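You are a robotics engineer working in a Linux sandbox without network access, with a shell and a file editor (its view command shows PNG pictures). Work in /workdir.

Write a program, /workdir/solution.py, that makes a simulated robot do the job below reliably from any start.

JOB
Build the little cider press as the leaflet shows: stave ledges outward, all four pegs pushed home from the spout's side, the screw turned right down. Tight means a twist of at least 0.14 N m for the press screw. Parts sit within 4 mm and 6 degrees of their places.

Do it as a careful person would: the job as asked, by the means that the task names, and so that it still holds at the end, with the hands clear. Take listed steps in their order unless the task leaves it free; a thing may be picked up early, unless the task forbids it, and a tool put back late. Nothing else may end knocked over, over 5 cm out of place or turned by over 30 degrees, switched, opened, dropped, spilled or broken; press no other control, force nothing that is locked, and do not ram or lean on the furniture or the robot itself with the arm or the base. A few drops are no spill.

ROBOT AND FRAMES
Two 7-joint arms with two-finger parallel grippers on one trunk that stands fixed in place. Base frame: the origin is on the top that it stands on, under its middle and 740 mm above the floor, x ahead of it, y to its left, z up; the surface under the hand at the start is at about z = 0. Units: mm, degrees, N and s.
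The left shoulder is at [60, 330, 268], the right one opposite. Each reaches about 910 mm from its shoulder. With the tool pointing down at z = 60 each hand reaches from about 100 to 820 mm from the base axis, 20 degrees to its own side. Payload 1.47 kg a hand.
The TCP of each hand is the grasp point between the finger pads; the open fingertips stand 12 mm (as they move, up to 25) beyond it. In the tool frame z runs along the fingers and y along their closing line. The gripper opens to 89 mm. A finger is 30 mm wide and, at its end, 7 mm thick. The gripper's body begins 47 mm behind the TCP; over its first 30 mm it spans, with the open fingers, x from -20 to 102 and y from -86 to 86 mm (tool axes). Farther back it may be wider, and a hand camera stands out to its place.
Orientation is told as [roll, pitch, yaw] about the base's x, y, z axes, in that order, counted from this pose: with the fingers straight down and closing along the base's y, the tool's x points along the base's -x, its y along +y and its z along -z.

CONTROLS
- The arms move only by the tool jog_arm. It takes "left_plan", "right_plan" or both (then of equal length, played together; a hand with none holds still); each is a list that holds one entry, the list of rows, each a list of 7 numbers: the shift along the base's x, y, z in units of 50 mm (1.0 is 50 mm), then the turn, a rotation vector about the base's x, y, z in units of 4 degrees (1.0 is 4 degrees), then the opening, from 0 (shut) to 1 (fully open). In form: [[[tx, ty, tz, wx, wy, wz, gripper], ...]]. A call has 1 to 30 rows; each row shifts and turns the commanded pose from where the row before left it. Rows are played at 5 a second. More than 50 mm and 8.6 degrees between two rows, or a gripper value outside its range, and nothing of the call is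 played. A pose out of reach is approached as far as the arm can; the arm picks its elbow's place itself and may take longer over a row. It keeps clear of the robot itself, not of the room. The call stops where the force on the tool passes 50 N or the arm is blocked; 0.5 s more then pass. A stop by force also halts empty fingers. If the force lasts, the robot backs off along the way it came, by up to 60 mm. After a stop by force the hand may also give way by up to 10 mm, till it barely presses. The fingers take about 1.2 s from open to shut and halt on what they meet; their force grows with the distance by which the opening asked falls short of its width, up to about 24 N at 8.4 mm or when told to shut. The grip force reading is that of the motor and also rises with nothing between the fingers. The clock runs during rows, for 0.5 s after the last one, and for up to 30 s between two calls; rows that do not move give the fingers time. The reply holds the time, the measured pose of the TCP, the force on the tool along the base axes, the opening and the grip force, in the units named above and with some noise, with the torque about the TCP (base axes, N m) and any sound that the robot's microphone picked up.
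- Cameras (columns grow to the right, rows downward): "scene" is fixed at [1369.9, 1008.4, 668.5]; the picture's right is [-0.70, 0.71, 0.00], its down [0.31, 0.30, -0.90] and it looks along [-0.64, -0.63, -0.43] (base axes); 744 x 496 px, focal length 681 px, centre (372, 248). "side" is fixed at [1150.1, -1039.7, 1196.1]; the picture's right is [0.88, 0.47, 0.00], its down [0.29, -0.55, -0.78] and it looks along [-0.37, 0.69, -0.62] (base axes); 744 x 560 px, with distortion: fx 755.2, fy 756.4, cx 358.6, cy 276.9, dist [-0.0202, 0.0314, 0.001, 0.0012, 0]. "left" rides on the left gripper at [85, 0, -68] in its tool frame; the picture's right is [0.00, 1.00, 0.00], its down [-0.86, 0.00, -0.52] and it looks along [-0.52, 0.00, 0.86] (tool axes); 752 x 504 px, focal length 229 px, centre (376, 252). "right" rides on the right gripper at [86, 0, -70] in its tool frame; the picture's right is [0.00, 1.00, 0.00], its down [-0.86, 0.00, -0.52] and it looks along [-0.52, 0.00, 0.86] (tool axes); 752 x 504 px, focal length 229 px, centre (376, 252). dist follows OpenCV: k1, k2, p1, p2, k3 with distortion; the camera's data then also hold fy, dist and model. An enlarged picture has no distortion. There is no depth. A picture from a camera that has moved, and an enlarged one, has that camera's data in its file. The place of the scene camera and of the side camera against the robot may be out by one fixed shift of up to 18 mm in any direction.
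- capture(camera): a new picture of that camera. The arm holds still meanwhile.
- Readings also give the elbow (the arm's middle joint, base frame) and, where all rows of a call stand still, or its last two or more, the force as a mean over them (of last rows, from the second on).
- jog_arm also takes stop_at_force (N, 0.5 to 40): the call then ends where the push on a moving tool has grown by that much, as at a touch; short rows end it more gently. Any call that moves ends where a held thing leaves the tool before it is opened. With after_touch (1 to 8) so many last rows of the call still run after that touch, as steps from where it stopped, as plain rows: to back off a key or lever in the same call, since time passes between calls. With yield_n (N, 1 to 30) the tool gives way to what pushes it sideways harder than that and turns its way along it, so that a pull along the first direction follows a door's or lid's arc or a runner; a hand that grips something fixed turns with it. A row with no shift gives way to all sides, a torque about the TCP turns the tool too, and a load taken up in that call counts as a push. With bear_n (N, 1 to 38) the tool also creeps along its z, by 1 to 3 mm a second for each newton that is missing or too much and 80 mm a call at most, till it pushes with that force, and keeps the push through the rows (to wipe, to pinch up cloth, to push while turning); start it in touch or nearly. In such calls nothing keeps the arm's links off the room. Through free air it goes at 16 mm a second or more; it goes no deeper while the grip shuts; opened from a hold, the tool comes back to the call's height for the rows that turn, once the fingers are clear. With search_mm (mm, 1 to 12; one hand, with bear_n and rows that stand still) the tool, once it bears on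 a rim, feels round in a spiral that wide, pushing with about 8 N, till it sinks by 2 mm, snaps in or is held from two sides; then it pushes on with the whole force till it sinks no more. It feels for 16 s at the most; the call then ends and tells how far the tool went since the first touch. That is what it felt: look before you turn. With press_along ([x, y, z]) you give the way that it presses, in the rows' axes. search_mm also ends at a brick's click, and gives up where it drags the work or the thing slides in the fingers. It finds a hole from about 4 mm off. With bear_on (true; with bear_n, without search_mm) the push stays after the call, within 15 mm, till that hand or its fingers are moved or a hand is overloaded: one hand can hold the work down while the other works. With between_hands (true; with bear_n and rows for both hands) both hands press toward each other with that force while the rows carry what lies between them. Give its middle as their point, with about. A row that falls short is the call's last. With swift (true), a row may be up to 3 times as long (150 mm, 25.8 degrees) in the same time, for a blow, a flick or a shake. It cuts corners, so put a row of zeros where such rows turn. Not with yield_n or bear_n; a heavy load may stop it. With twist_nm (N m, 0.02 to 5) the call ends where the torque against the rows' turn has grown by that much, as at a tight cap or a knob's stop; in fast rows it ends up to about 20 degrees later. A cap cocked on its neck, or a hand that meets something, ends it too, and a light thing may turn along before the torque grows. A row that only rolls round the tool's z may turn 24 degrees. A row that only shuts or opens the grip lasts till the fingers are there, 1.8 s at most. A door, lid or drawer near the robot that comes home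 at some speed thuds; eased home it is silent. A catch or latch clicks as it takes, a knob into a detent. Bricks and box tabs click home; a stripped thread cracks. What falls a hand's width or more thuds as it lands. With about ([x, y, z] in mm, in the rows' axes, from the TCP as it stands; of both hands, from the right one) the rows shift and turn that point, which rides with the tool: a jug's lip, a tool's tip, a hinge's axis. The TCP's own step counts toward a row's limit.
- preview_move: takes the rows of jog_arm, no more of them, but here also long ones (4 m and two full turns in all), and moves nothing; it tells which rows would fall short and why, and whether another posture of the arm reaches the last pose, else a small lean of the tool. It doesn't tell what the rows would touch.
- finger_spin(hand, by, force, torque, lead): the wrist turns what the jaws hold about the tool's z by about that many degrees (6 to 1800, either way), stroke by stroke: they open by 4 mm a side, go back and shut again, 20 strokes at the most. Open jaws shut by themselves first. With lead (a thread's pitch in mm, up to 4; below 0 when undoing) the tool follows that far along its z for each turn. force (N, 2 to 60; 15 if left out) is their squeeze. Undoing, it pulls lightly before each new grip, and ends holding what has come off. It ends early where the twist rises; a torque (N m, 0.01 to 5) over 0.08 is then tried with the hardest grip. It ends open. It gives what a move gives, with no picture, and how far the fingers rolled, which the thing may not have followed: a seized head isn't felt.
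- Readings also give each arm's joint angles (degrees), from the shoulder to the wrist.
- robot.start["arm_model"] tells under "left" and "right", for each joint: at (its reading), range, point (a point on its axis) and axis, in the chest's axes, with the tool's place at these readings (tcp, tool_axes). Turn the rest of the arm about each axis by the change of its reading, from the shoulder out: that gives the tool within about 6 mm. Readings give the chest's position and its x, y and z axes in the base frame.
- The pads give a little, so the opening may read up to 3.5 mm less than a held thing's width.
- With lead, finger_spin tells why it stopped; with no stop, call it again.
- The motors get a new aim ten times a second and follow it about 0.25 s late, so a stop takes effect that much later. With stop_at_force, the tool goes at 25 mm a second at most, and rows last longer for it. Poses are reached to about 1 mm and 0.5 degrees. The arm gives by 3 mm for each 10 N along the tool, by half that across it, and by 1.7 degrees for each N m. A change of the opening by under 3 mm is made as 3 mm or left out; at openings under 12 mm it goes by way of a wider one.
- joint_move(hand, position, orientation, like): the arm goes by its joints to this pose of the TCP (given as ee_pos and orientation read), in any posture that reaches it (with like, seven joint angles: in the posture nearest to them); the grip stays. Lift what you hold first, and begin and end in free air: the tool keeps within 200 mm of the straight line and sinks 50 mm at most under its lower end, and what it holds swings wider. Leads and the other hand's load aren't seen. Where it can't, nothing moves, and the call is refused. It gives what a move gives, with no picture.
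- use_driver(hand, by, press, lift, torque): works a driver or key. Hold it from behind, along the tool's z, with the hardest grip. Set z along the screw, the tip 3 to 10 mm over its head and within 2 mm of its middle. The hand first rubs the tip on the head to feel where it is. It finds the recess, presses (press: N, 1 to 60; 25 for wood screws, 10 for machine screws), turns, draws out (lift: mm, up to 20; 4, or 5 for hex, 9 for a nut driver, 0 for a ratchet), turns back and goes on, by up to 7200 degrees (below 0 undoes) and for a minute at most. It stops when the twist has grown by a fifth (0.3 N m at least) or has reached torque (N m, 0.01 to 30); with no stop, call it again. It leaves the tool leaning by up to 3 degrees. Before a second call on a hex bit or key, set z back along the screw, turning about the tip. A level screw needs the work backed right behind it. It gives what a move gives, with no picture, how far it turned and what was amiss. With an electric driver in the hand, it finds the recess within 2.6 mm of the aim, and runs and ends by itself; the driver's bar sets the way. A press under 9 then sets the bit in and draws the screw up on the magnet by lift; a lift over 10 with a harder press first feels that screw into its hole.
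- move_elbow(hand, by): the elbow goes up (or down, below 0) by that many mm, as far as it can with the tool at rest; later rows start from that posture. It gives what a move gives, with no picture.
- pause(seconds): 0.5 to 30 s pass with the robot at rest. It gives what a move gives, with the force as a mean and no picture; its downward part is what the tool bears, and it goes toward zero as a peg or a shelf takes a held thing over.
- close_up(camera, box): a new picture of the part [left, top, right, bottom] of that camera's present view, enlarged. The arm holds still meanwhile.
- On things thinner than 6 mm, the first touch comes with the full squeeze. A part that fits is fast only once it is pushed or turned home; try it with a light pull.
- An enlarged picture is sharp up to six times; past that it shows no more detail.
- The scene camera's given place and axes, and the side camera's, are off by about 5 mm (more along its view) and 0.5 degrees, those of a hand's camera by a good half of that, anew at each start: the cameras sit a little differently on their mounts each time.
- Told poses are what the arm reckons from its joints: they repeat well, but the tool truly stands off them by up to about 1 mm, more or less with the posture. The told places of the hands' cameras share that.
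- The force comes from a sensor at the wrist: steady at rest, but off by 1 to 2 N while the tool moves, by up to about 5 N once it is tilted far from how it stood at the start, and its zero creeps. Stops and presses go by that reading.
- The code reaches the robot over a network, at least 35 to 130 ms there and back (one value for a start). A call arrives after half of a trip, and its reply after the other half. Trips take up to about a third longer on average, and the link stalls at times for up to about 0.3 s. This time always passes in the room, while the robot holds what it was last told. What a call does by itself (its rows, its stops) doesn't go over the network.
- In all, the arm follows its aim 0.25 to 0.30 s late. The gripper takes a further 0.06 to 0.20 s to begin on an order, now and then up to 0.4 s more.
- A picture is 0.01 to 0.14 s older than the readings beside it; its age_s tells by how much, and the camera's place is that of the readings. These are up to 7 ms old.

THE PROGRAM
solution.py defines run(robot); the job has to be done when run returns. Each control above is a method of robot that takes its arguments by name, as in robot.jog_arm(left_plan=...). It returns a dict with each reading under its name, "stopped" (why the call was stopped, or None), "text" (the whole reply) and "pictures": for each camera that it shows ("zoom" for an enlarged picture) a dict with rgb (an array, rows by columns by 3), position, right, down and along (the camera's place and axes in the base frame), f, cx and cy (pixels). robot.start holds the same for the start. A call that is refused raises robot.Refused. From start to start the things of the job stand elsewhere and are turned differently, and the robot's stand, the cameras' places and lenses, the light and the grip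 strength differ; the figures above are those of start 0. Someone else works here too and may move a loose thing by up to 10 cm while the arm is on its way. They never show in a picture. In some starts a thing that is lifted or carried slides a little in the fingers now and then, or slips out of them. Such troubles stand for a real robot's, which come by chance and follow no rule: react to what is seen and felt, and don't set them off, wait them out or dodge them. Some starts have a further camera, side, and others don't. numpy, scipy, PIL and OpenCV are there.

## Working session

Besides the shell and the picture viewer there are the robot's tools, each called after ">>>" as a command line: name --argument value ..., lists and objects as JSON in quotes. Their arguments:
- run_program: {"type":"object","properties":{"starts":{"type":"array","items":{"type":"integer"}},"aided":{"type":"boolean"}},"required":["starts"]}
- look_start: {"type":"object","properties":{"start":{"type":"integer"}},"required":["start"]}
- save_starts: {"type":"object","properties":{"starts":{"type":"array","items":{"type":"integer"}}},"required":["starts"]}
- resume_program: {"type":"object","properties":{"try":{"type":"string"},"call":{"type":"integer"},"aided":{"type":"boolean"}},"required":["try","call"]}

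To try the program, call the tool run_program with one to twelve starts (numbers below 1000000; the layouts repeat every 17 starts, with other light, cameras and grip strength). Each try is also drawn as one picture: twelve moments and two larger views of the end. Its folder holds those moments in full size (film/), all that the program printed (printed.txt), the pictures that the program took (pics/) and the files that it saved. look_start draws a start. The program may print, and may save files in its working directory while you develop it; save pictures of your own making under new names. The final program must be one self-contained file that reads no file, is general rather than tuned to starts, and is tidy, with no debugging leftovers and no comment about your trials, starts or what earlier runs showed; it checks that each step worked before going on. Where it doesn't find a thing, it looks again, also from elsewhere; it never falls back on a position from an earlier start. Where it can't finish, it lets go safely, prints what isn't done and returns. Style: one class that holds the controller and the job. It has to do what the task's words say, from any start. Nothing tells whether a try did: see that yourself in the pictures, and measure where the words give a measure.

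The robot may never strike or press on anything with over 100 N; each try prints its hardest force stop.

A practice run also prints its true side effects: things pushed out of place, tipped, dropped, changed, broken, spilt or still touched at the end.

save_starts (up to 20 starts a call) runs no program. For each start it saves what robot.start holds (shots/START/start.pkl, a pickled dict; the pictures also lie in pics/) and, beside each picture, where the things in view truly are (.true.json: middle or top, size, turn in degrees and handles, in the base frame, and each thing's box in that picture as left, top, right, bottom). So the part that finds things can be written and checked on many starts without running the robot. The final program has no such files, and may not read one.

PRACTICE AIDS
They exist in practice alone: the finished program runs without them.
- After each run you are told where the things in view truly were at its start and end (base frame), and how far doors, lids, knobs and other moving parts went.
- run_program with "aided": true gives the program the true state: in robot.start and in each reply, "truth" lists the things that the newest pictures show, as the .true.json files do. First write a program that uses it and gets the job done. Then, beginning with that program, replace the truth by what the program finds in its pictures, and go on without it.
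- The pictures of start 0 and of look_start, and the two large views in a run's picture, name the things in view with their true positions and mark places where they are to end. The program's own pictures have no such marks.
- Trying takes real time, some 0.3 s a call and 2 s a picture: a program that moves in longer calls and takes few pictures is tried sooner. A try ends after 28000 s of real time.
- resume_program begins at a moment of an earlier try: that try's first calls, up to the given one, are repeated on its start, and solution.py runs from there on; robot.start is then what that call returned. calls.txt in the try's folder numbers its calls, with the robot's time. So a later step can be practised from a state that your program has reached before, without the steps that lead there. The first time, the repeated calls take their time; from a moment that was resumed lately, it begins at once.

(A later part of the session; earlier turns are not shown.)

```bash
cd /workdir && cat src/a_geometry.py src/b_vision.py
```

```text
"""Builds the table cider press in the leaflet's order.

Parts are found by stereo from the hand cameras and measured by fitting their edges to
pictures. Poses are 4 x 4 matrices, lengths are in mm and angles in degrees.
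"""

import heapq
import itertools
from types import SimpleNamespace

import cv2
import numpy as np
from scipy import ndimage
from scipy.spatial import ConvexHull, cKDTree
from scipy.spatial.transform import Rotation

X, Y, Z = np.eye(3)


# ---------------------------------------------------------------------------- geometry

def unit(v):
    return v / np.maximum(np.linalg.norm(v, axis=-1, keepdims=True), 1e-9)


def shift(vector):
    pose = np.eye(4)
    pose[:3, 3] = vector
    return pose


def turn(rotvec, about=(0, 0, 0)):
    pose = np.eye(4)
    pose[:3, :3] = cv2.Rodrigues(np.radians(np.asarray(rotvec, float)))[0]
    pose[:3, 3] = about - pose[:3, :3] @ about
    return pose


def inverse(pose):
    return np.linalg.inv(pose)


def carry(pose, points):
    return np.asarray(points, float) @ pose[:3, :3].T + pose[:3, 3]


def turn_between(start, end):
    """The rotation vector, in base axes, that leads from one pose to another."""
    return Rotation.from_matrix(end[:3, :3] @ start[:3, :3].T).as_rotvec(degrees=True)


def angle_between(a, b):
    return float(np.degrees(np.arccos(np.clip(unit(a) @ unit(b), -1, 1))))


def heading(vector):
    return float(np.degrees(np.arctan2(vector[1], vector[0])))


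def level(angle):
    """The level unit vector with that heading."""
    return turn(angle * Z)[:3, 0]


def box(x0, x1, y0, y1, z0, z1):
    return np.array(list(itertools.product((x0, x1), (y0, y1), (z0, z1))), float)


def rectangle(x0, x1, y0, y1, z):
    return np.array([[x0, y0, z], [x1, y0, z], [x1, y1, z], [x0, y1, z]], float)


def lathe(profile, sides=32, axis=2):
    """Corners of a turned body; the profile lists (radius, place along the axis)."""
    angles = (np.arange(sides) + 0.5) * 2 * np.pi / sides
    circle = np.c_[np.cos(angles), np.sin(angles)] * 2 / (1 + np.cos(np.pi / sides))
    points = np.concatenate([np.c_[r * circle, np.full(sides, z)] for r, z in profile])
    return np.roll(points, axis - 2, axis=1)


def extrude(profile, half_width):
    return np.array([[x, y, z] for x, z in profile for y in (-half_width, half_width)], float)


# ------------------------------------------------------------------------------ shapes

def edge_samples(a, b, normal, other_normal, smooth, step):
    """Rows of (point, tangent, the two face normals, whether it shows only in outline)."""
    count = max(1, round(np.linalg.norm(b - a) / step))
    return [np.r_[a + (k + 0.5) / count * (b - a), unit(b - a), normal, other_normal, smooth]
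            for k in range(count)]


def make_shape(solids, outlines=(), plain=(), step=3.0):
    """A shape of convex solids, of outlines and of plain solids whose edges are not used.

    An outline is (corners, normal); a normal of 1 or -1 points away from or towards the z axis.
    """
    rng = np.random.default_rng(0)
    rows, planes, skins = [], [], []
    for index, corners in enumerate([*solids, *plain]):
        hull = ConvexHull(corners)
        normals = hull.equations[:, :3]
        planes.append(np.unique(hull.equations.round(5), axis=0))
        a, b, c = corners[hull.simplices].transpose(1, 0, 2)
        areas = np.linalg.norm(np.cross(b - a, c - a), axis=1)
        faces = rng.choice(len(areas), int(hull.area / step ** 2) + 1, p=areas / areas.sum())
        weights = rng.dirichlet(np.ones(3), len(faces))
        skins.append(np.c_[np.einsum("nk,nkd->nd", weights, corners[hull.simplices[faces]]),
                           normals[faces]])
        if index >= len(solids):
            continue
        for face, (triangle, neighbours) in enumerate(zip(hull.simplices, hull.neighbors)):
            for corner, neighbour in enumerate(neighbours):
                flatness = normals[face] @ normals[neighbour]
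                if neighbour > face and flatness < 0.99995:
                    rows += edge_samples(*corners[np.delete(triangle, corner)], normals[face],
                                         normals[neighbour], flatness > 0.96, step)
    for corners, normal in outlines:
        for a, b in zip(corners, np.roll(corners, -1, axis=0)):
            facing = normal if np.ndim(normal) else normal * unit((a + b) * [1, 1, 0])
            rows += edge_samples(a, b, facing, facing, False, step)
    rows, skin = np.array(rows), np.concatenate(skins)
    shape = SimpleNamespace(planes=planes)
    inside = lambda u, v: depth_inside(shape, rows[:, :3] + u * rows[:, 6:9] + v * rows[:, 9:12]) > 0.05
    flush = (inside(0.5, -0.5) | inside(-0.5, 0.5)) & ~inside(0.5, 0.5)
    rows = rows[(depth_inside(shape, rows[:, :3]) < 0.2) & ~(flush & (rows[:, 12] == 0)
                                                            & (rows[:, 6:9] != rows[:, 9:12]).any(1))]
    skin = skin[depth_inside(shape, skin[:, :3] + 0.3 * skin[:, 3:]) < 0]
    shape.points, shape.tangents = rows[:, :3], rows[:, 3:6]
    shape.normals, shape.smooth = rows[:, 6:12].reshape(-1, 2, 3), rows[:, 12] > 0
    shape.skin, shape.skin_normals = skin[:, :3], skin[:, 3:]
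    shape.cloud = np.r_[shape.skin, shape.points[~shape.smooth]]
    shape.middle = (shape.cloud.min(0) + shape.cloud.max(0)) / 2
    shape.radius = np.linalg.norm(shape.cloud - shape.middle, axis=1).max()
    return shape


def depth_inside(shape, points):
    """How deep each point lies in the shape; below zero, about how far outside it is."""
    return np.max([-(points @ p[:, :3].T + p[:, 3]).max(1) for p in shape.planes], axis=0)


def hidden(shape, eye, points):
    """Which of the points the shape hides from the eye, all in the shape's frame."""
    result = np.zeros(len(points), bool)
    for planes in shape.planes:
        near = points @ planes[:, :3].T + planes[:, 3] + 0.3
        slope = planes[:, :3] @ eye + planes[:, 3] + 0.3 - near
        crossing = -near / np.where(abs(slope) < 1e-9, 1e-9, slope)
        enters = np.where(slope < 0, crossing, 0).max(1, initial=0)
        result |= enters < np.where(slope >= 0, crossing, 1).min(1, initial=1)
    return result


def visible_edges(shape, eye):
    facing = np.einsum("nd,nkd->nk", unit(eye - shape.points), shape.normals)
    index = np.nonzero(np.where(shape.smooth, facing.prod(1) < 0, facing.max(1) > 0.05))[0]
    return index[~hidden(shape, eye, shape.points[index])]


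def mortises(top, hole_height):
    """Outlines of the two mortises and their peg holes, in the bed or the crossbeam."""
    outlines = []
    for x in (-118, 118):
        outlines.append((rectangle(x - 14.4, x + 14.4, -8.4, 8.4, top), Z))
        outlines += [(lathe([(4.6, 24 * side)], 12, 1) + [x, 0, hole_height], side * Y)
                     for side in (-1, 1)]
    return outlines


def bed_shape():
    """Origin under the tray's middle, x along the beam, the spout towards -y."""
    slots = [(carry(turn(36 * k * Z), rectangle(46, 58, -14, 14, 68)), Z) for k in range(10)]
    rings = [(lathe([ring], 96), Z) for ring in ((88, 72), (85, 72), (70, 68))]
    spout = [(rectangle(x - 1, x + 1, -107, -88, 66), Z) for x in (-11, 11)]
    return make_shape(
        [box(-145, 145, -24, 24, 14, 50), box(48, 84, -85, 85, 0, 14), box(-84, -48, -85, 85, 0, 14)],
        slots + rings + spout + mortises(50, 35),
        [lathe([(87.5, 50), (87.5, 68)]), box(-12, 12, -107, -85, 52, 60)])


def stave_shape():
    """Origin in the middle of the foot, the ledge towards +x."""
    body = [(-4, 0), (4, 0), (5.5, 3), (5.5, 80), (-5.5, 80), (-5.5, 3)]
    head = [(-5.5, 80), (1.6, 80), (1.6, 90), (-1.6, 96), (-5.5, 96)]
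    return make_shape([extrude(body, 13.3), extrude(head, 13.3)], step=2.0)


def hoop_shape():
    """Origin in the middle of the lower rim, the lugs along y."""
    piece = np.array([r * level(a) + z * Z for r in (57.3, 59.4) for a in (-7.5, 7.5) for z in (0, 16)])
    rims = [(lathe([ring], 96), normal)
            for ring, normal in (((56.5, 16), Z), ((59.5, 16), Z), ((56.5, 0), -1), ((59.5, 0), 1))]
    return make_shape([box(-4, 4, 59.5, 82, 0, 16), box(-4, 4, -82, -59.5, 0, 16)], rims,
                      [carry(turn(15 * k * Z), piece) for k in range(24)])


def plate_shape():
    """Origin in the middle of the underside."""
    return make_shape([lathe([(44, 0), (44, 14)], 64), lathe([(15, 14), (15, 103), (14, 104)])])


def upright_shape():
    """Origin in the middle of the lower end, the holes along y, the tapered tenon on top."""
    holes = [(lathe([(5, 8 * side)], 16, 1) + height * Z, side * Y)
             for side in (-1, 1) for height in (13, 189)]
    top = np.r_[box(-14, 14, -8, 8, 174, 198), rectangle(-12, 12, -6, 6, 202)]
    return make_shape([box(-17.7, 17.7, -14.7, 14.7, 28, 174), box(-14, 14, -8, 8, 0, 28), top],
                      holes, step=2.5)


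def beam_shape():
    """Origin in the middle of the underside, x along the beam."""
    return make_shape([box(-145, 145, -24, 24, 0, 30), lathe([(20, 30), (20, 33), (14, 40)])],
                      mortises(30, 15) + [(lathe([(7, 40)], 16), Z)])


def peg_shape():
    """Origin under the head, z towards the tip."""
    return make_shape([lathe([(7, -20), (8, -19), (8, 0)], 24), lathe([(4.3, 0), (4.3, 46), (2.2, 54)], 24)],
                      step=1.5)


def screw_shape():
    """Origin on top of the hub, x along the bar, the tip towards -z."""
    solids = [lathe([(12, -22), (12, -2), (10, 0)]), lathe([(6.5, -57), (6.5, -22)], 24),
              lathe([(4, -104), (5.7, -102), (5.7, -57)], 24)]
    for side in (-1, 1):
        for profile in ([(5, 12), (5, 37.5)], [(5, 37.5), (7.5, 40), (7.5, 46), (4, 49)]):
            solids.append(lathe([(r, side * x) for r, x in profile], 24, 0) - 11 * Z)
    return make_shape(solids, step=2.0)


def finger_shape(side):
    """Origin in the middle of the pad's front edge, axes as the tool's."""
    return make_shape([box(-15, 15, 2.1 * side, 7.2 * side, -37, -1), box(-14.5, 14.5, 0, 2.1 * side, -36, -1.8),
                       box(-9.5, 9.5, 7.2 * side, 13.2 * side, -37, -13)], step=1.5)


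def kind(shape, tone, rests, fallen, aside, lean, twins, lookalikes):
    """A kind of part and its colour.

    rests, fallen and aside list turns: how it usually rests, how else it may lie, and how it
    may be put down. lean tells how far it may be off plumb when it stands. twins are the spins
    that leave it the same, lookalikes the turns that nearly do.
    """
    turns = lambda rotvecs: [turn(rotvec) for rotvec in rotvecs]
    return SimpleNamespace(shape=shape, tone=tone, rests=turns(rests), fallen=turns(fallen), aside=turns(aside),
                           lean=lean, twins=turns(angle * Z for angle in twins),
                           lookalikes=[turn(rotvec, shape.middle * Z) for rotvec in lookalikes])


STANDING, ON_FACE, ON_BACK, ON_SIDE = 0 * Z, 90 * Y, -90 * Y, 90 * X
LEANING = [angle * axis for angle in (30, 60) for axis in (X, Y)]
KINDS = {
    "bed": kind(bed_shape(), "any", [STANDING], [], [], 0.05, [0], [36 * k * Z for k in range(1, 10)]),
    "plate": kind(plate_shape(), "any", [STANDING], [20 * Y, 108 * Y], [STANDING], 1, range(0, 360, 15), []),
    "beam": kind(beam_shape(), "light", [STANDING], [ON_SIDE, 20 * Y, 20 * X], [STANDING], 4, [0, 180], []),
    "upright": kind(upright_shape(), "light", [STANDING, ON_FACE, ON_SIDE, 68 * Y, 68 * X], LEANING,
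                    [ON_FACE, ON_SIDE], 0.2, [0, 180], [90 * Z, 180 * X]),
    "stave": kind(stave_shape(), "light", [STANDING], [ON_FACE, ON_BACK, ON_SIDE, *LEANING],
                  [STANDING, ON_FACE, ON_BACK], 0.2, [0], [180 * Z, 180 * X, 180 * Y]),
    "hoop": kind(hoop_shape(), "dark", [STANDING], [20 * X, 20 * Y], [STANDING], 1, [0, 180],
                 [10 * k * Z for k in range(1, 18)]),
    "screw": kind(screw_shape(), "dark", [STANDING], [ON_SIDE, 60 * X], [ON_SIDE], 0.5, [0, 180], []),
    "peg": kind(peg_shape(), "dark", [ON_FACE], [60 * Y, 120 * Y], [ON_FACE], 1, [0], []),
}
FINGERS = {side: finger_shape(side) for side in (-1, 1)}


def make_part(name, pose, shape=None):
    """A part; while it is in a hand, its pose is given in that tool's frame."""
    return SimpleNamespace(name=name, shape=shape or KINDS[name].shape, pose=pose, hand=None,
                           seat=None, home=False, misses=[])


def middle(part):
    return carry(part.pose, part.shape.middle)


# ------------------------------------------------------------------------------- views

def make_view(picture, camera, tools=None, mount=None):
    """A picture with its camera's pose; tools holds the tool poses when it was taken."""
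    u, _, vt = np.linalg.svd(np.array([picture["right"], picture["down"], picture["along"]]).T)
    told = shift(picture["position"])
    told[:3, :3] = u @ vt
    lens = np.array([[picture["f"], 0, picture["cx"] - 0.5],
                     [0, picture["f"], picture["cy"] - 0.5], [0, 0, 1]])
    image = cv2.GaussianBlur(np.asarray(picture["rgb"], np.float32), (0, 0), 0.7)
    return SimpleNamespace(camera=camera, told=told, pose=told if mount is None else told @ mount,
                           lens=lens, image=image, tools=tools)


def project(view, points):
    """Pixel positions of points, and their depths."""
    seen = (points - view.pose[:3, 3]) @ view.pose[:3, :3] @ view.lens.T
    return seen[..., :2] / np.maximum(seen[..., 2:], 1.0), seen[..., 2]


def in_frame(view, pixels, depths, border=4):
    height, width = view.image.shape[:2]
    return ((pixels > border) & (pixels < [width - border, height - border])).all(-1) & (depths > 20)


def pose_in(view, part):
    return view.tools[part.hand] @ part.pose if part.hand else part.pose


def edges_in(view, part, others=()):
    """The part's edge samples that the view should show: their indices and base positions."""
    pose, eye = pose_in(view, part), view.pose[:3, 3]
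    index = visible_edges(part.shape, carry(inverse(pose), eye))
    points = carry(pose, part.shape.points[index])
    shown = in_frame(view, *project(view, points))
    for other in others:
        if other is part or not shown.any():
            continue
        back = inverse(pose_in(view, other))
        own, own_eye = carry(back, points), carry(back, eye)
        rays = unit(own - own_eye)
        near = shown & (np.linalg.norm(np.cross(rays, other.shape.middle - own_eye), axis=1)
                        < other.shape.radius)
        shown[near] = ~hidden(other.shape, own_eye, own[near])
    return index[shown], points[shown]


def match_edges(view, points, tangents, reach):
    """Looks across each edge sample, within about reach pixels, for an edge in the picture.

    Returns the directions looked along, the offsets found (pixels) and their weights.
    """
    pixels = project(view, points)[0]
    along = unit(project(view, points + 0.1 * tangents)[0] - pixels)
    across = np.c_[-along[:, 1], along[:, 0]]
    half = np.ceil(max(3, 2.5 * reach))
    offsets = np.arange(-half - 1, half + 1.01, 0.5)
    profile = 0
    for slide in (-1.5, 0, 1.5):
        where = ((pixels + slide * along)[:, None] + offsets[:, None] * across[:, None]).astype(np.float32)
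        profile = profile + cv2.remap(view.image, where, None, cv2.INTER_LINEAR,
                                      borderMode=cv2.BORDER_REPLICATE) / 3
    change, offsets = profile[:, 4:] - profile[:, :-4], offsets[2:-2]
    slope = np.linalg.norm(change, axis=2)
    contrast = np.linalg.norm(change / (profile[:, 4:] + profile[:, :-4] + 30), axis=2)
    peak = np.zeros(slope.shape, bool)
    peak[:, 1:-1] = (slope[:, 1:-1] >= slope[:, :-2]) & (slope[:, 1:-1] > slope[:, 2:])
    merit = (peak * (contrast > 0.012) * contrast / (contrast + 0.05)
             * np.exp(-0.5 * (offsets / reach) ** 2))
    rows, best = np.arange(len(points)), merit.argmax(1).clip(1, len(offsets) - 2)
    before, at, after = (slope[rows, best + k] for k in (-1, 0, 1))
    refinement = 0.25 * (before - after) / np.minimum(before - 2 * at + after, -1e-9)
    return across, offsets[best] + refinement.clip(-0.5, 0.5), merit[rows, best]


def edge_residuals(view, part, index, reach):
    """Per sample: base position, the direction (per mm) it is measured in, error (mm), weight."""
    pose = pose_in(view, part)
    points = carry(pose, part.shape.points[index])
    pixels, depths = project(view, points)
    scale = view.lens[0, 0] / np.median(depths)
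    across, offsets, weights = match_edges(view, points, part.shape.tangents[index] @ pose[:3, :3].T,
                                           max(reach * scale, 0.8))
    gradients = np.stack([((project(view, points + 0.01 * axis)[0] - pixels) * across).sum(1)
                          for axis in np.eye(3)], 1) / (0.01 * scale)
    return points, gradients, offsets / scale, weights


def edge_matches(part, views, others):
    """For each edge sample that the views should show, how well they do, from 0 to 1."""
    shown = [(view, edges_in(view, part, others)[0]) for view in views]
    return np.concatenate([[]] + [edge_residuals(view, part, index, 0.6)[3] for view, index in shown if len(index)])


def support(part, views, others=()):
    """How well, on average, the pictures show the part's edges where its pose puts them."""
    matches = edge_matches(part, views, others)
    return matches.sum() / (len(matches) + 20)


def evidence(part, views, others=()):
    """How many more of the part's edges show than would by chance; compares rival poses."""
    return (edge_matches(part, views, others) - 0.3).sum()


def pivot(part):
    """The frame that a part's errors are told in: its middle, or the pads that hold it."""
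    return shift(14 * Z) if part.hand else part.pose @ shift(part.shape.middle)


def fit(views, groups, reaches, others=(), cameras=()):
    """Moves parts, and corrects cameras, until model edges lie on the pictures' edges.

    groups lists (parts, slack) and cameras lists (views, slack); the members of one entry share
    one correction. A slack gives the expected error in own axes: three shifts, three turns.
    """
    slack = np.maximum(np.array([s for _, s in [*groups, *cameras]], float).ravel(), 1e-4)
    moved = np.zeros(len(slack))
    members = [(g, part) for g, (parts, _) in enumerate(groups) for part in parts]
    blockers = [part for _, part in members] + list(others)
    shown = {}
    for round_, reach in enumerate(reaches):
        jacobians, errors, weights = [], [], []
        pivots = [pivot(parts[0]) for parts, _ in groups]
        for k, (view, (g, part)) in enumerate(itertools.product(views, members)):
            if round_ % 3 == 0:
                shown[k] = edges_in(view, part, blockers)[0]
            if not len(shown[k]):
                continue
            points, gradients, error, weight = edge_residuals(view, part, shown[k], reach)
            jacobian = np.zeros((len(points), len(slack)))
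            frames = [(g, view.tools[part.hand] @ pivots[g] if part.hand else pivots[g], 1)]
            frames += [(len(groups) + c, view.pose, -1) for c, (shared, _) in enumerate(cameras)
                       if any(view is member for member in shared)]
            for column, frame, sign in frames:
                turning = np.radians(np.cross(points - frame[:3, 3], gradients))
                jacobian[:, 6 * column:6 * column + 6] = sign * np.c_[gradients @ frame[:3, :3],
                                                                      turning @ frame[:3, :3]]
            jacobians.append(jacobian)
            errors.append(error)
            weights.append(weight)
        if not jacobians:
            return
        jacobian, error, weight = (np.concatenate(x) for x in (jacobians, errors, weights))
        step = np.zeros(len(slack))
        for _ in range(5):
            robust = weight / (0.3 + reach) ** 2 / (1 + ((error - jacobian @ step) / (0.6 * reach)) ** 2)
            step = np.linalg.solve(jacobian.T @ (jacobian * robust[:, None]) + np.diag(slack ** -2),
                                   jacobian.T @ (robust * error) - moved / slack ** 2)
        moved += step
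        motions = [shift(own[:3]) @ turn(own[3:]) for own in step.reshape(-1, 6)]
        for g, part in members:
            part.pose = pivots[g] @ motions[g] @ inverse(pivots[g]) @ part.pose
        for (shared, _), motion in zip(cameras, motions[len(groups):]):
            for view in shared:
                view.pose = view.pose @ motion


# ------------------------------------------------------------------------------ stereo

def smooth_costs(costs, step_cost=0.12, jump_cost=1.6):
    """Semi-global matching along rows and columns."""
    total = np.zeros_like(costs)
    for axis in (0, 1):
        lines, sums = np.ascontiguousarray(np.moveaxis(costs, axis, 0)), np.moveaxis(total, axis, 0)
        for order in (range(len(lines)), reversed(range(len(lines)))):
            path = np.zeros_like(lines[0])
            for k in order:
                best = np.minimum(path, jump_cost)
                np.minimum(best[:, 1:], path[:, :-1] + step_cost, out=best[:, 1:])
                np.minimum(best[:, :-1], path[:, 1:] + step_cost, out=best[:, :-1])
                path = best + lines[k]
                sums[k] += path
                path -= path.min(1, keepdims=True)
    return total


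def stereo(views, top=285.0, levels=120):
    """Points seen in the first view, by sweeping level planes through all the views.

    Each point comes with its colour and with whether it is sure and lies on an edge.
    """
    first = views[0]
    eye, size = first.pose[:3, 3], first.image.shape[1::-1]
    greys = [np.log(view.image @ np.float32([0.35, 0.45, 0.2]) + 12) for view in views]
    details = [cv2.GaussianBlur(g, (0, 0), 0.6) - cv2.GaussianBlur(g, (0, 0), 2.2) for g in greys]
    halve = lambda image: cv2.resize(image, (size[0] // 2, size[1] // 2), interpolation=cv2.INTER_AREA)
    pool = lambda image: cv2.blur(halve(image), (3, 3))
    back = first.pose[:3, :3] @ np.linalg.inv(first.lens)
    nearness = np.linspace(1 / (eye[2] + 15), 1 / (eye[2] - top), levels)
    energy, costs = pool(details[0] ** 2), []
    for plane in [1 / (eye[2] + 740), *nearness]:
        mismatch = []
        for view, detail in zip(views[1:], details[1:]):
            warp = (view.lens @ view.pose[:3, :3].T
                    @ (np.eye(3) - np.outer(eye - view.pose[:3, 3], plane * Z)) @ back)
            seen = cv2.warpPerspective(detail, warp, size, flags=cv2.INTER_LINEAR | cv2.WARP_INVERSE_MAP)
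            mismatch.append(1 - (2 * pool(seen * details[0]) + 4e-5) / (energy + pool(seen ** 2) + 1e-4))
        costs.append(0.3 * (np.minimum(mismatch[0], mismatch[2]) + np.minimum(mismatch[1], mismatch[3]))
                     + 0.1 * sum(mismatch))
    costs = np.stack(costs, -1)
    total = smooth_costs(costs)
    best = total.argmin(-1)
    within, best = (best > 1) & (best < levels), best.clip(2, levels - 1)
    before, at, after = (np.take_along_axis(costs, best[..., None] + k, -1)[..., 0] for k in (-1, 0, 1))
    exact = best - 1 + np.clip(0.5 * (before - after) / np.maximum(before - 2 * at + after, 1e-6), -0.7, 0.7)
    drop = 1 / (nearness[0] + exact * (nearness[1] - nearness[0]))
    rows, columns = np.indices(best.shape)
    rays = np.stack([2 * columns + 0.5, 2 * rows + 0.5, np.ones(best.shape)], -1) @ back.T
    points = eye - rays * (drop / rays[..., 2])[..., None]
    sure = within & (cv2.blur(at, (3, 3)) < 0.5)
    cv2.filterSpeckles(patches := np.where(sure, best, 0).astype(np.int16), 0, 40, 2)
    tones = np.uint8(np.clip(45 * np.log(cv2.GaussianBlur(first.image, (0, 0), 0.8) + 12), 0, 255))
    edge = halve(cv2.Canny(tones, 7, 14, L2gradient=True)) > 0
    return SimpleNamespace(view=first, views=views, points=points, sure=patches > 0, edge=edge,
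                           colours=halve(first.image))
```

```bash
cd /workdir && cat src/c_finding.py src/d_arm.py
```

```text
# ----------------------------------------------------------------------- finding parts

def level_scan(scan):
    """Shifts a scan made with an uncorrected camera so that the table lies at z = 0."""
    heights = scan.points[..., 2][scan.sure]
    counts, bounds = np.histogram(heights, np.arange(-15, 16))
    table = bounds[ndimage.gaussian_filter1d(counts * 1.0, 1.5).argmax()] + 0.5
    scan.points = scan.points - table * Z
    return -table


def tone_mask(scan, tone):
    """Where the picture has the colour of a dark or a light part, judged against the table."""
    table = np.median(scan.colours[scan.sure & (abs(scan.points[..., 2]) < 4)], axis=0)
    ratio = np.log((scan.colours + 8) / (table + 8))
    brightness, redness = ratio[..., :2].mean(-1), ratio[..., 0] - ratio[..., 1]
    if tone == "dark":
        return (brightness < -0.95) | ((brightness < -0.6) & (redness > -0.05))
    if tone == "light":
        return (brightness > -0.8) & (abs(redness) < 0.17)
    return np.ones(brightness.shape, bool)


def edge_maps(scan, bins=8):
    """Per direction, how near each pixel of the scan is to a clear edge that runs that way."""
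    image = np.log(scan.view.image + 15)
    dx, dy = cv2.Sobel(image, -1, 1, 0, scale=0.25), cv2.Sobel(image, -1, 0, 1, scale=0.25)
    maps = []
    for angle in np.arange(bins) * np.pi / bins:
        across = np.linalg.norm(dy * np.cos(angle) - dx * np.sin(angle), axis=2)
        along = np.linalg.norm(dx * np.cos(angle) + dy * np.sin(angle), axis=2)
        clear = cv2.GaussianBlur(np.maximum(across - 1.5 * along, 0), (0, 0), 0.8)
        near = cv2.GaussianBlur(cv2.dilate(clear / (clear + 0.12), np.ones((2, 2))), (0, 0), 1.3)
        maps.append(cv2.resize(near, scan.sure.shape[::-1], interpolation=cv2.INTER_AREA))
    return np.array(maps)


def make_scan(views):
    """A stereo scan with its edge maps; new marks where a part may be sought."""
    scan = stereo(views)
    scan.edges, scan.new = edge_maps(scan), np.ones(scan.sure.shape, bool)
    return scan


def likeness(scan, wanted, shape, poses, count):
    """How well many poses of a shape agree with a scan's depths, colours and edges."""
    eye, (height, width) = scan.view.pose[:3, 3], scan.sure.shape
    rotations, places = poses[:, :3, :3], poses[:, :3, 3]
    lens = np.diag([0.5, 0.5, 1]) @ scan.view.lens @ scan.view.pose[:3, :3].T
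    to_image = np.float32(lens @ rotations).transpose(0, 2, 1)
    origin = np.float32((places - eye) @ lens.T)[:, None]
    towards_eye = np.float32(unit(np.einsum("nd,ndk->nk", eye - places, rotations) - shape.middle))
    depths = np.float32(np.where(scan.sure, (scan.points - eye) @ lens[2], np.nan))

    def look_up(points):
        seen = np.float32(points) @ to_image + origin
        pixels = seen[..., :2] / seen[..., 2:]
        column, row = np.int32(pixels + 0.25).transpose(2, 0, 1)
        inside = (column > 0) & (column < width) & (row > 0) & (row < height)
        row, column = row * inside, column * inside
        return pixels, (row, column), inside, depths[row, column] - seen[..., 2]

    rng = np.random.default_rng(1)
    some = rng.permutation(len(shape.skin))[:count]
    _, where, inside, behind = look_up(shape.skin[some])
    facing = np.maximum(towards_eye @ np.float32(shape.skin_normals[some]).T, 0)
    closeness = 1 / (1 + (behind / 7) ** 2)
    agrees = np.nan_to_num(np.where(behind < 0, closeness, 1.6 * closeness - 0.6), nan=0.25)
    agrees = np.where(wanted[where], agrees, np.minimum(agrees, 0) - 0.3 * ~(behind < -8))
    skin = (agrees * facing * inside).sum(1) / facing.sum(1)

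    some = np.concatenate([visible_edges(shape, shape.middle + 400 * direction)
                           for direction in towards_eye[rng.choice(len(poses), 5)]])
    some = rng.permutation(np.unique(some))[:count]
    pixels, where, inside, behind = look_up(shape.points[some])
    along = look_up(shape.points[some] + shape.tangents[some])[0] - pixels
    direction = np.int32(np.arctan2(along[..., 1], along[..., 0]) * 8 / np.pi + 16.5) % 8
    facing = np.einsum("nd,mkd->knm", towards_eye, np.float32(shape.normals[some]))
    shown = np.where(shape.smooth[some], abs(facing.mean(0)) < 0.3, facing.max(0) > 0.1)
    found = scan.edges[(direction, *where)] * np.nan_to_num(1 / (1 + (behind / 15) ** 2), nan=0.3)
    return skin + 2 * (found * shown * inside).sum(1) / (shown.sum(1) + 3)


def distinct(poses, scores, shape, limit, share=1):
    """The best poses; at most share of them, turned differently, lie at one place."""
    order = np.argsort(-scores)
    middles = poses[:, :3, 3] + poses[:, :3, :3] @ shape.middle
    crowd, kept = np.zeros(len(poses)), []
    while len(order) and len(kept) < limit:
        kept.append(order[0])
        near = order[np.linalg.norm(middles[order] - middles[order[0]], axis=1) < 12]
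        alike = np.linalg.norm(poses[near, :3, :3] - poses[order[0], :3, :3], axis=(1, 2)) < 0.15
        crowd[near] += 1 + share * alike
        order = order[crowd[order] < share]
    return poses[kept], scores[kept]


def propose(scan, name, wanted, rest, rng, limit):
    """Likely poses of a part in one way of resting, by a random search that narrows down."""
    shape, lookalikes = KINDS[name].shape, KINDS[name].lookalikes
    anchors = scan.points[wanted & scan.sure & scan.new & (scan.points[..., 2] > 6)]
    if len(anchors) < 20:
        return []
    tops = shape.skin[shape.skin_normals @ rest[2, :3] > 0.45]
    poses = np.tile(rest, (40000, 1, 1))
    poses[:, :3, :3] = Rotation.from_rotvec(rng.uniform(0, 7, (len(poses), 1)) * Z).as_matrix() @ rest[:3, :3]
    poses[:, :3, 3] = (rng.choice(anchors, len(poses))
                       - np.einsum("nij,nj->ni", poses[:, :3, :3], rng.choice(tops, len(poses))))
    underside = poses[:, 2, 3] + (shape.cloud @ rest[2, :3]).min()
    poses = poses[(underside > -8) & (underside < 75)]
    if len(poses) < 20:
        return []
    scores = likeness(scan, wanted, shape, poses, 50)
    levers = np.maximum((shape.cloud @ rest[:3, :3].T).std(0), 3)
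    tipping = 0.5 if rest[2, 2] < 0.99 else KINDS[name].lean / 8
    sway = np.array([tipping, tipping, 1]) / np.hypot(levers[:2].max(), [levers[2], levers[2], levers[:2].min()])
    spins = np.array([np.eye(4)] * (2 * len(lookalikes) + 1) + [t for t in lookalikes if t[2, 2] > 0])
    for chains, spread in ((12, 7), (10, 6), (8, 4), (6, 4), (4, 3), (3, 2), (2, 2), (2, 1.2), (1, 0.8)):
        best, _ = distinct(poses, scores, shape, chains * limit, (chains + 1) // 2)
        tries = 240 // chains
        poses = np.repeat(best, tries, axis=0) @ rng.choice(spins, len(best) * tries)
        sizes = spread * rng.uniform(0.1, 1.2, (len(poses), 1))
        middles = poses[:, :3, 3] + poses[:, :3, :3] @ shape.middle
        middles += rng.normal(size=middles.shape) * sizes * [1, 1, 0.5]
        turns = Rotation.from_rotvec(rng.normal(size=middles.shape) * sizes * sway).as_matrix()
        poses[:, :3, :3] = turns @ poses[:, :3, :3]
        poses[:, :3, 3] = middles - poses[:, :3, :3] @ shape.middle
        poses[::tries] = best
        scores = likeness(scan, wanted, shape, poses, 400 // min(chains, 3))
        winners = scores.reshape(-1, tries).argmax(1) + np.arange(0, len(scores), tries)
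        poses, scores = poses[winners], scores[winners]
    return list(zip(*distinct(poses, scores, shape, limit)))


def unexplained(scan, parts, margin=3.5):
    """Where the scan shows something other than the given parts."""
    result = np.ones(scan.sure.shape, bool)
    for part in parts:
        near = np.linalg.norm(scan.points - middle(part), axis=-1) < part.shape.radius + 2 * margin
        result[near] &= depth_inside(part.shape, carry(inverse(part.pose), scan.points[near])) < -margin
    return result


def overlap(part, other):
    """Whether two parts would pass through each other."""
    if np.linalg.norm(middle(part) - middle(other)) > part.shape.radius + other.shape.radius:
        return False
    return any((depth_inside(a.shape, carry(inverse(a.pose) @ b.pose, b.shape.skin[::5])) > -0.5).mean() > 0.12
               for a, b in ((part, other), (other, part)))


def slack_of(part, size=1.0):
    """How far a first guess of the part's pose may be out; round parts are not spun."""
    tilt = KINDS[part.name].lean if part.pose[2, 2] > 0.995 else 4
    return size * np.array([3, 3, 3, tilt, tilt, 0 if part.name in ("peg", "plate") else 6])


def best_of(part, poses, slack, views, others, reaches):
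    """Fits the part from each of the poses and keeps the best; returns its support."""
    others = [other for other in others if other is not part]
    rivals = [SimpleNamespace(**{**vars(part), "pose": pose}) for pose in poses]
    for rival in rivals:
        fit(views, [([rival], slack)], reaches, others)
    best = max(rivals, key=lambda rival: evidence(rival, views, others))
    part.pose = best.pose
    return support(best, views, others)


def best_lookalike(part, views, others, reaches=(1.5, 1, 0.7, 0.5)):
    """Gives the part the pose, of those that look alike, that the pictures support best."""
    others = [other for other in others if other is not part]
    poses = [part.pose @ t for t in KINDS[part.name].lookalikes]
    poses = [pose for pose in poses if pose[2, 2] > -0.95]
    poses.sort(key=lambda pose: -evidence(make_part(part.name, pose), views, others))
    return best_of(part, [part.pose] + poses[:2], slack_of(part, 0.5), views, others, reaches)


def covers(part, other):
    """Whether some of the part lies over the other."""
    upper, lower = (carry(p.pose, p.shape.cloud[::3]) for p in (part, other))
    distances, nearest = cKDTree(lower[:, :2]).query(upper[:, :2], distance_upper_bound=2)
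    over = np.isfinite(distances)
    return over.sum() > 8 and np.median(upper[over, 2] - lower[nearest[over], 2]) > 0


def find(scans, name, count, known, rng, rounds=(False, False, True, True)):
    """Up to count parts of a kind that the scans show besides the known parts.

    Each of the rounds tells whether the part is also sought as if it had fallen.
    """
    found = []
    views = [view for scan in scans for view in scan.views]
    for fallen in rounds:
        candidates = []
        for scan in scans:
            wanted = tone_mask(scan, KINDS[name].tone) & unexplained(scan, known + found)
            for rest in KINDS[name].rests + fallen * KINDS[name].fallen:
                candidates += propose(scan, name, wanted, rest, rng, count - len(found) + 2)
        checked = []
        for pose, score in sorted(candidates, key=lambda c: -c[1])[:3 * (count - len(found)) + 3]:
            part = make_part(name, pose)
            if score < 0.7 or any(overlap(part, other) for other in known + found):
                continue
            fit(views, [([part], slack_of(part))], (3, 2, 1.5, 1, 0.7, 0.5), known + found)
            part.score, part.support = score, support(part, views, known + found)
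            checked.append(part)
        for part in sorted(checked, key=lambda p: -p.support - 0.2 * p.score):
            if len(found) < count and not any(overlap(part, other) for other in known + found):
                part.support = best_lookalike(part, views, known + found)
                if part.support > 0.3:
                    found.append(part)
        if len(found) == count:
            break
    return found


# ------------------------------------------------------------------- arms and grippers

DOWN = np.diag([-1.0, 1, -1, 1])
FULL_GAP = 89.0
BODY_BOXES = [[-27, -53, -80, 27, 53, -47], [-40, -55, -230, 40, 55, -80],
              [-60, -17, -125, -30, 17, -79], [35, -17, -135, 111, 17, -65]]
FINGER_BOXES = np.array([[-15, 0, -37, 15, 7.2, -1], [-10, 0, -37, 10, 13.2, -13], [-15, 0, -52, 15, 16, -37],
                         [-11, 0, -85, 11, 34, -47], [-11, 0, -85, 11, 52, -60]])
LINK_RADIUS = 55


def pose_of(reading, hand):
    pose = shift(reading[hand + "_ee_pos"])
    pose[:3, :3] = Rotation.from_euler("xyz", reading[hand + "_orientation"], degrees=True).as_matrix()
    return pose @ DOWN


def pointing_down(position, yaw, pitch=0):
    return shift(position) @ turn(yaw * Z) @ turn(pitch * Y) @ DOWN


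def between(start, end, share):
    """The pose that far along the straight way from one pose to another."""
    pose = turn(share * turn_between(start, end), start[:3, 3]) @ start
    return shift(share * (end[:3, 3] - start[:3, 3])) @ pose


def make_arm(start, hand):
    """An arm's joints and state: its commanded pose (aim) and gap, and its camera's mount."""
    model, tool = start["arm_model"][hand], pose_of(start, hand)
    chest, home = shift(start["chest position"]), shift(model["tcp"])
    chest[:3, :3], home[:3, :3] = np.transpose(start["chest axes"]), np.transpose(model["tool_axes"])
    limits = np.transpose(model["range"]) + [[9], [-9]]
    limits[0, 3] = 36
    view = make_view(start["pictures"][hand], hand)
    return SimpleNamespace(hand=hand, zero=np.array(model["at"]), limits=limits, home=chest @ home,
                           points=carry(chest, model["point"]), axes=unit(model["axis"] @ chest[:3, :3].T),
                           aim=tool, gap=FULL_GAP, parked=False, mount=np.eye(4),
                           camera=inverse(tool) @ view.told, lens=view.lens, size=np.array(view.image.shape[1::-1]))


def joints_at(arm, angles):
    """The tool's pose, and a point on each joint's axis and that axis, at these angles."""
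    pose, points, axes = np.eye(4), [], []
    for point, axis, change in zip(arm.points, arm.axes, angles - arm.zero):
        points.append(pose[:3, :3] @ point + pose[:3, 3])
        axes.append(pose[:3, :3] @ axis)
        pose = pose @ turn(change * axis, point)
    return pose @ arm.home, np.array(points), np.array(axes)


def solve_joints(arm, pose, angles):
    """Joint angles near the given ones that reach the pose with the elbow up, or None."""
    for round_ in range(50):
        tool, points, axes = joints_at(arm, angles)
        error = np.r_[(pose[:3, 3] - tool[:3, 3]) / 300, cv2.Rodrigues(pose[:3, :3] @ tool[:3, :3].T)[0].ravel()]
        if round_ > 8 and np.linalg.norm(error) < 2e-3:
            return angles
        jacobian = np.c_[np.cross(axes, tool[:3, 3] - points) / 300, axes].T
        undo = jacobian.T @ np.linalg.inv(jacobian @ jacobian.T + 1e-4 * np.eye(6))
        comfort = (angles.clip(*(arm.limits + [[15], [-15]])) - angles) * 0.5 - angles * [0, 0, 0.3, 0, 0.05, 0, 0]
        step = np.degrees(undo @ error) + (np.eye(7) - undo @ jacobian) @ comfort * (round_ < 20)
        angles = np.clip(angles + step * min(1, 25 / (abs(step).max() + 1e-9)), *arm.limits)
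    return None


def postures(arm, poses):
    """Joint angles for each of the poses, such that straight moves join them, or None."""
    wrists = np.array([carry(pose, -247 * Z) for pose in poses]) - arm.points[0]
    if np.linalg.norm(wrists, axis=1).max() > 725:
        return None
    azimuth, sense = heading(wrists[0]), np.sign(arm.axes[0, 2])
    roll = heading(poses[0][:3, 0] - poses[0][:3, 2] * poses[0][2, 0]) - azimuth
    for extra in (0, -120, 120):
        angles = np.array([sense * azimuth, 10, 0, 90, 0, 80, (extra - sense * roll + 180) % 360 - 180])
        found = []
        for pose in poses:
            angles = solve_joints(arm, pose, angles)
            if angles is None or abs(angles[2]) > 60 or (found and abs(angles - found[-1]).max() > 70):
                break
            found.append(angles)
        else:
            return found
    return None


def roll_left(arm, pose):
    """How far the wrist can roll on clockwise from the pose, seen from behind the tool."""
    angles, sense = postures(arm, [pose]), np.sign(arm.axes[6] @ arm.home[:3, 2])
    return max(sense * (arm.limits[:, 6] - angles[0][6])) if angles else 0


def fingertip(gap):
    """How far the fingertips stand beyond the TCP."""
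    return np.sqrt(55 ** 2 - (gap / 2 - 9) ** 2) - 29.9


def gripper_boxes(gap):
    """Rows of (lower corner, upper corner) in the tool frame, for the side where y is positive."""
    return np.r_[FINGER_BOXES + np.tile([0, gap / 2, fingertip(gap)], 2), BODY_BOXES]


def lowest_point(tool, gap):
    """The height of the gripper's lowest corner."""
    boxes, up = gripper_boxes(gap), tool[2, :3] * [1, -np.sign(tool[2, 1]), 1]
    return tool[2, 3] + np.minimum(boxes[:, :3] * up, boxes[:, 3:] * up).sum(1).min()


def gripper_clearance(tool, gap, points, rank=0, enough=40.0):
    """The distance from the gripper to the nearest point, or to the nearest but rank."""
    own = (points - tool[:3, 3]) @ tool[:3, :3]
    own[:, 1] = abs(own[:, 1])
    own = own[(abs(own - [25, 0, -102]) < np.array([86, 97, 128]) + enough).all(1)]
    if len(own) <= rank:
        return enough
    boxes = gripper_boxes(gap)[:, None]
    beyond = np.maximum(boxes[..., :3] - own, own - boxes[..., 3:])
    distances = (np.linalg.norm(beyond.clip(0), axis=2) + beyond.max(2).clip(None, 0)).min(0)
    return min(np.partition(distances, rank)[rank], enough)


def link_clearance(arm, angles, tree):
    """The distance from the arm's links to the table and to the points in the tree."""
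    tool, points, _ = joints_at(arm, angles)
    corners = np.array([points[2], points[3], points[4], carry(tool, -247 * Z), carry(tool, -190 * Z)])
    samples = np.linspace(corners[:-1], corners[1:], 6).reshape(-1, 3)
    return min(tree.query(samples, distance_upper_bound=120)[0].min(), samples[:, 2].min()) - LINK_RADIUS


def rows_through(start, poses, gap, step, sweep=8.0):
    """Rows for jog_arm that lead through the poses, at most step mm and sweep degrees each."""
    rows = []
    for end in poses:
        way, angle = end[:3, 3] - start[:3, 3], turn_between(start, end)
        count = int(np.ceil(max(np.linalg.norm(way) / step, np.linalg.norm(angle) / sweep, 0.5)))
        rows += [np.r_[way / 50 / count, angle / 4 / count, gap / FULL_GAP].tolist()] * count
        start = end
    return rows


# ------------------------------------------------------------------------------- grips

def grips_at(point, closing, width, tilts, depths, cost=0.0):
    """Grips on a point of a part, from above its top and tilted about the closing line.

    tilts maps angles to their costs; a depth is how far the fingertips pass the point, and the
    first is the best. A grip's pose is the tool's, in the part's frame.
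    """
    grips = []
    for side, (tilt, tilt_cost), depth in itertools.product((1, -1), tilts.items(), depths):
        for towards in {tilt, -tilt}:
            z = turn(towards * closing)[:3, :3] @ -Z
            pose = shift(point + (depth - fingertip(width)) * z)
            pose[:3, :3] = np.transpose([np.cross(side * closing, z), side * closing, z])
            grips.append(SimpleNamespace(pose=pose, width=width,
                                         cost=cost + tilt_cost + 0.4 * abs(depth - depths[0])))
    return grips


def round_grips(point, width, tilts, depths, cost=0.0):
    return [grip for angle in range(0, 180, 15)
            for grip in grips_at(point, level(angle), width, tilts, depths, cost)]


ANY_TILT = {45: 9, 60: 9, 75: 9, 90: 9, 110: 10, 135: 11, 180: 11}
GRIPS = {
    "stave": grips_at(76 * Z, X, 11, {0: 0}, [10, 2])
    + grips_at(62 * Z, X, 11, {45: 6, 60: 6, 75: 6, 90: 7}, [10, 6, 2])
    + grips_at(62 * Z, Y, 27, {60: 7, 75: 6, 90: 7}, [4, 2, 0, -2, -4])
    + [grip for z in (15, 45, 80) for closing, width, depths in ((X, 11, [10, 4]), (Y, 27, [4, 0]))
       for grip in grips_at(z * Z, closing, width, ANY_TILT, depths)],
    "hoop": [grip for y in (-77, 77) for grip in grips_at(y * Y + 8 * Z, X, 8, {0: 0, 20: 3}, [6, 3, 0])]
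    + [grip for a in range(0, 360, 30) for grip in grips_at(58 * level(a) + 8 * Z, level(a), 4, {0: 9}, [6, 2])],
    "plate": round_grips(88 * Z, 30, {0: 0, 30: 4}, [14])
    + round_grips(80 * Z, 30, {45: 6, 60: 7, 90: 8}, [12, 6]),
    "upright": [grip for closing, width in ((Y, 30), (X, 36)) for grip in
                grips_at(162 * Z, closing, width, {0: 0}, [6], 0.2 * (width - 30))
                + grips_at(150 * Z, closing, width, {30: 3, 45: 4, 60: 5}, [8, 4, 0])
                + grips_at(120 * Z, closing, width, {60: 6, 75: 6, 90: 6}, [12, 8, 4], 1)
                + grips_at(101 * Z, closing, width, {75: 6, 90: 5, 105: 6, 130: 8}, [12, 8, 4])],
    "beam": [grip for x in (0, -12, 12) for grip in
             grips_at(x * X + 15 * Z, Y, 48, {0: 0, 20: 3}, [9, 4], 0.3 * abs(x))],
    "screw": [grip for angle in (75, 105) for grip in grips_at(-11 * Z, level(angle), 24, {0: 0}, [9, 5])]
    + grips_at(-11 * Z, Y, 24, {0: 3, 45: 6, 60: 7}, [9, 5])
    + grips_at(-40 * Z, X, 13, {75: 8, 90: 8}, [7, 5, 3]),
    "peg": grips_at(-15.5 * Z, Y, 16, {90: 0, 100: 0.5, 105: 0.7, 110: 1, 120: 3}, [6, 4, 2, 0])
    + grips_at(-10 * Z, Y, 16, {0: 8, 45: 8}, [8, 4]) + grips_at(20 * Z, Y, 8.6, ANY_TILT, [5, 3]),
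}
```

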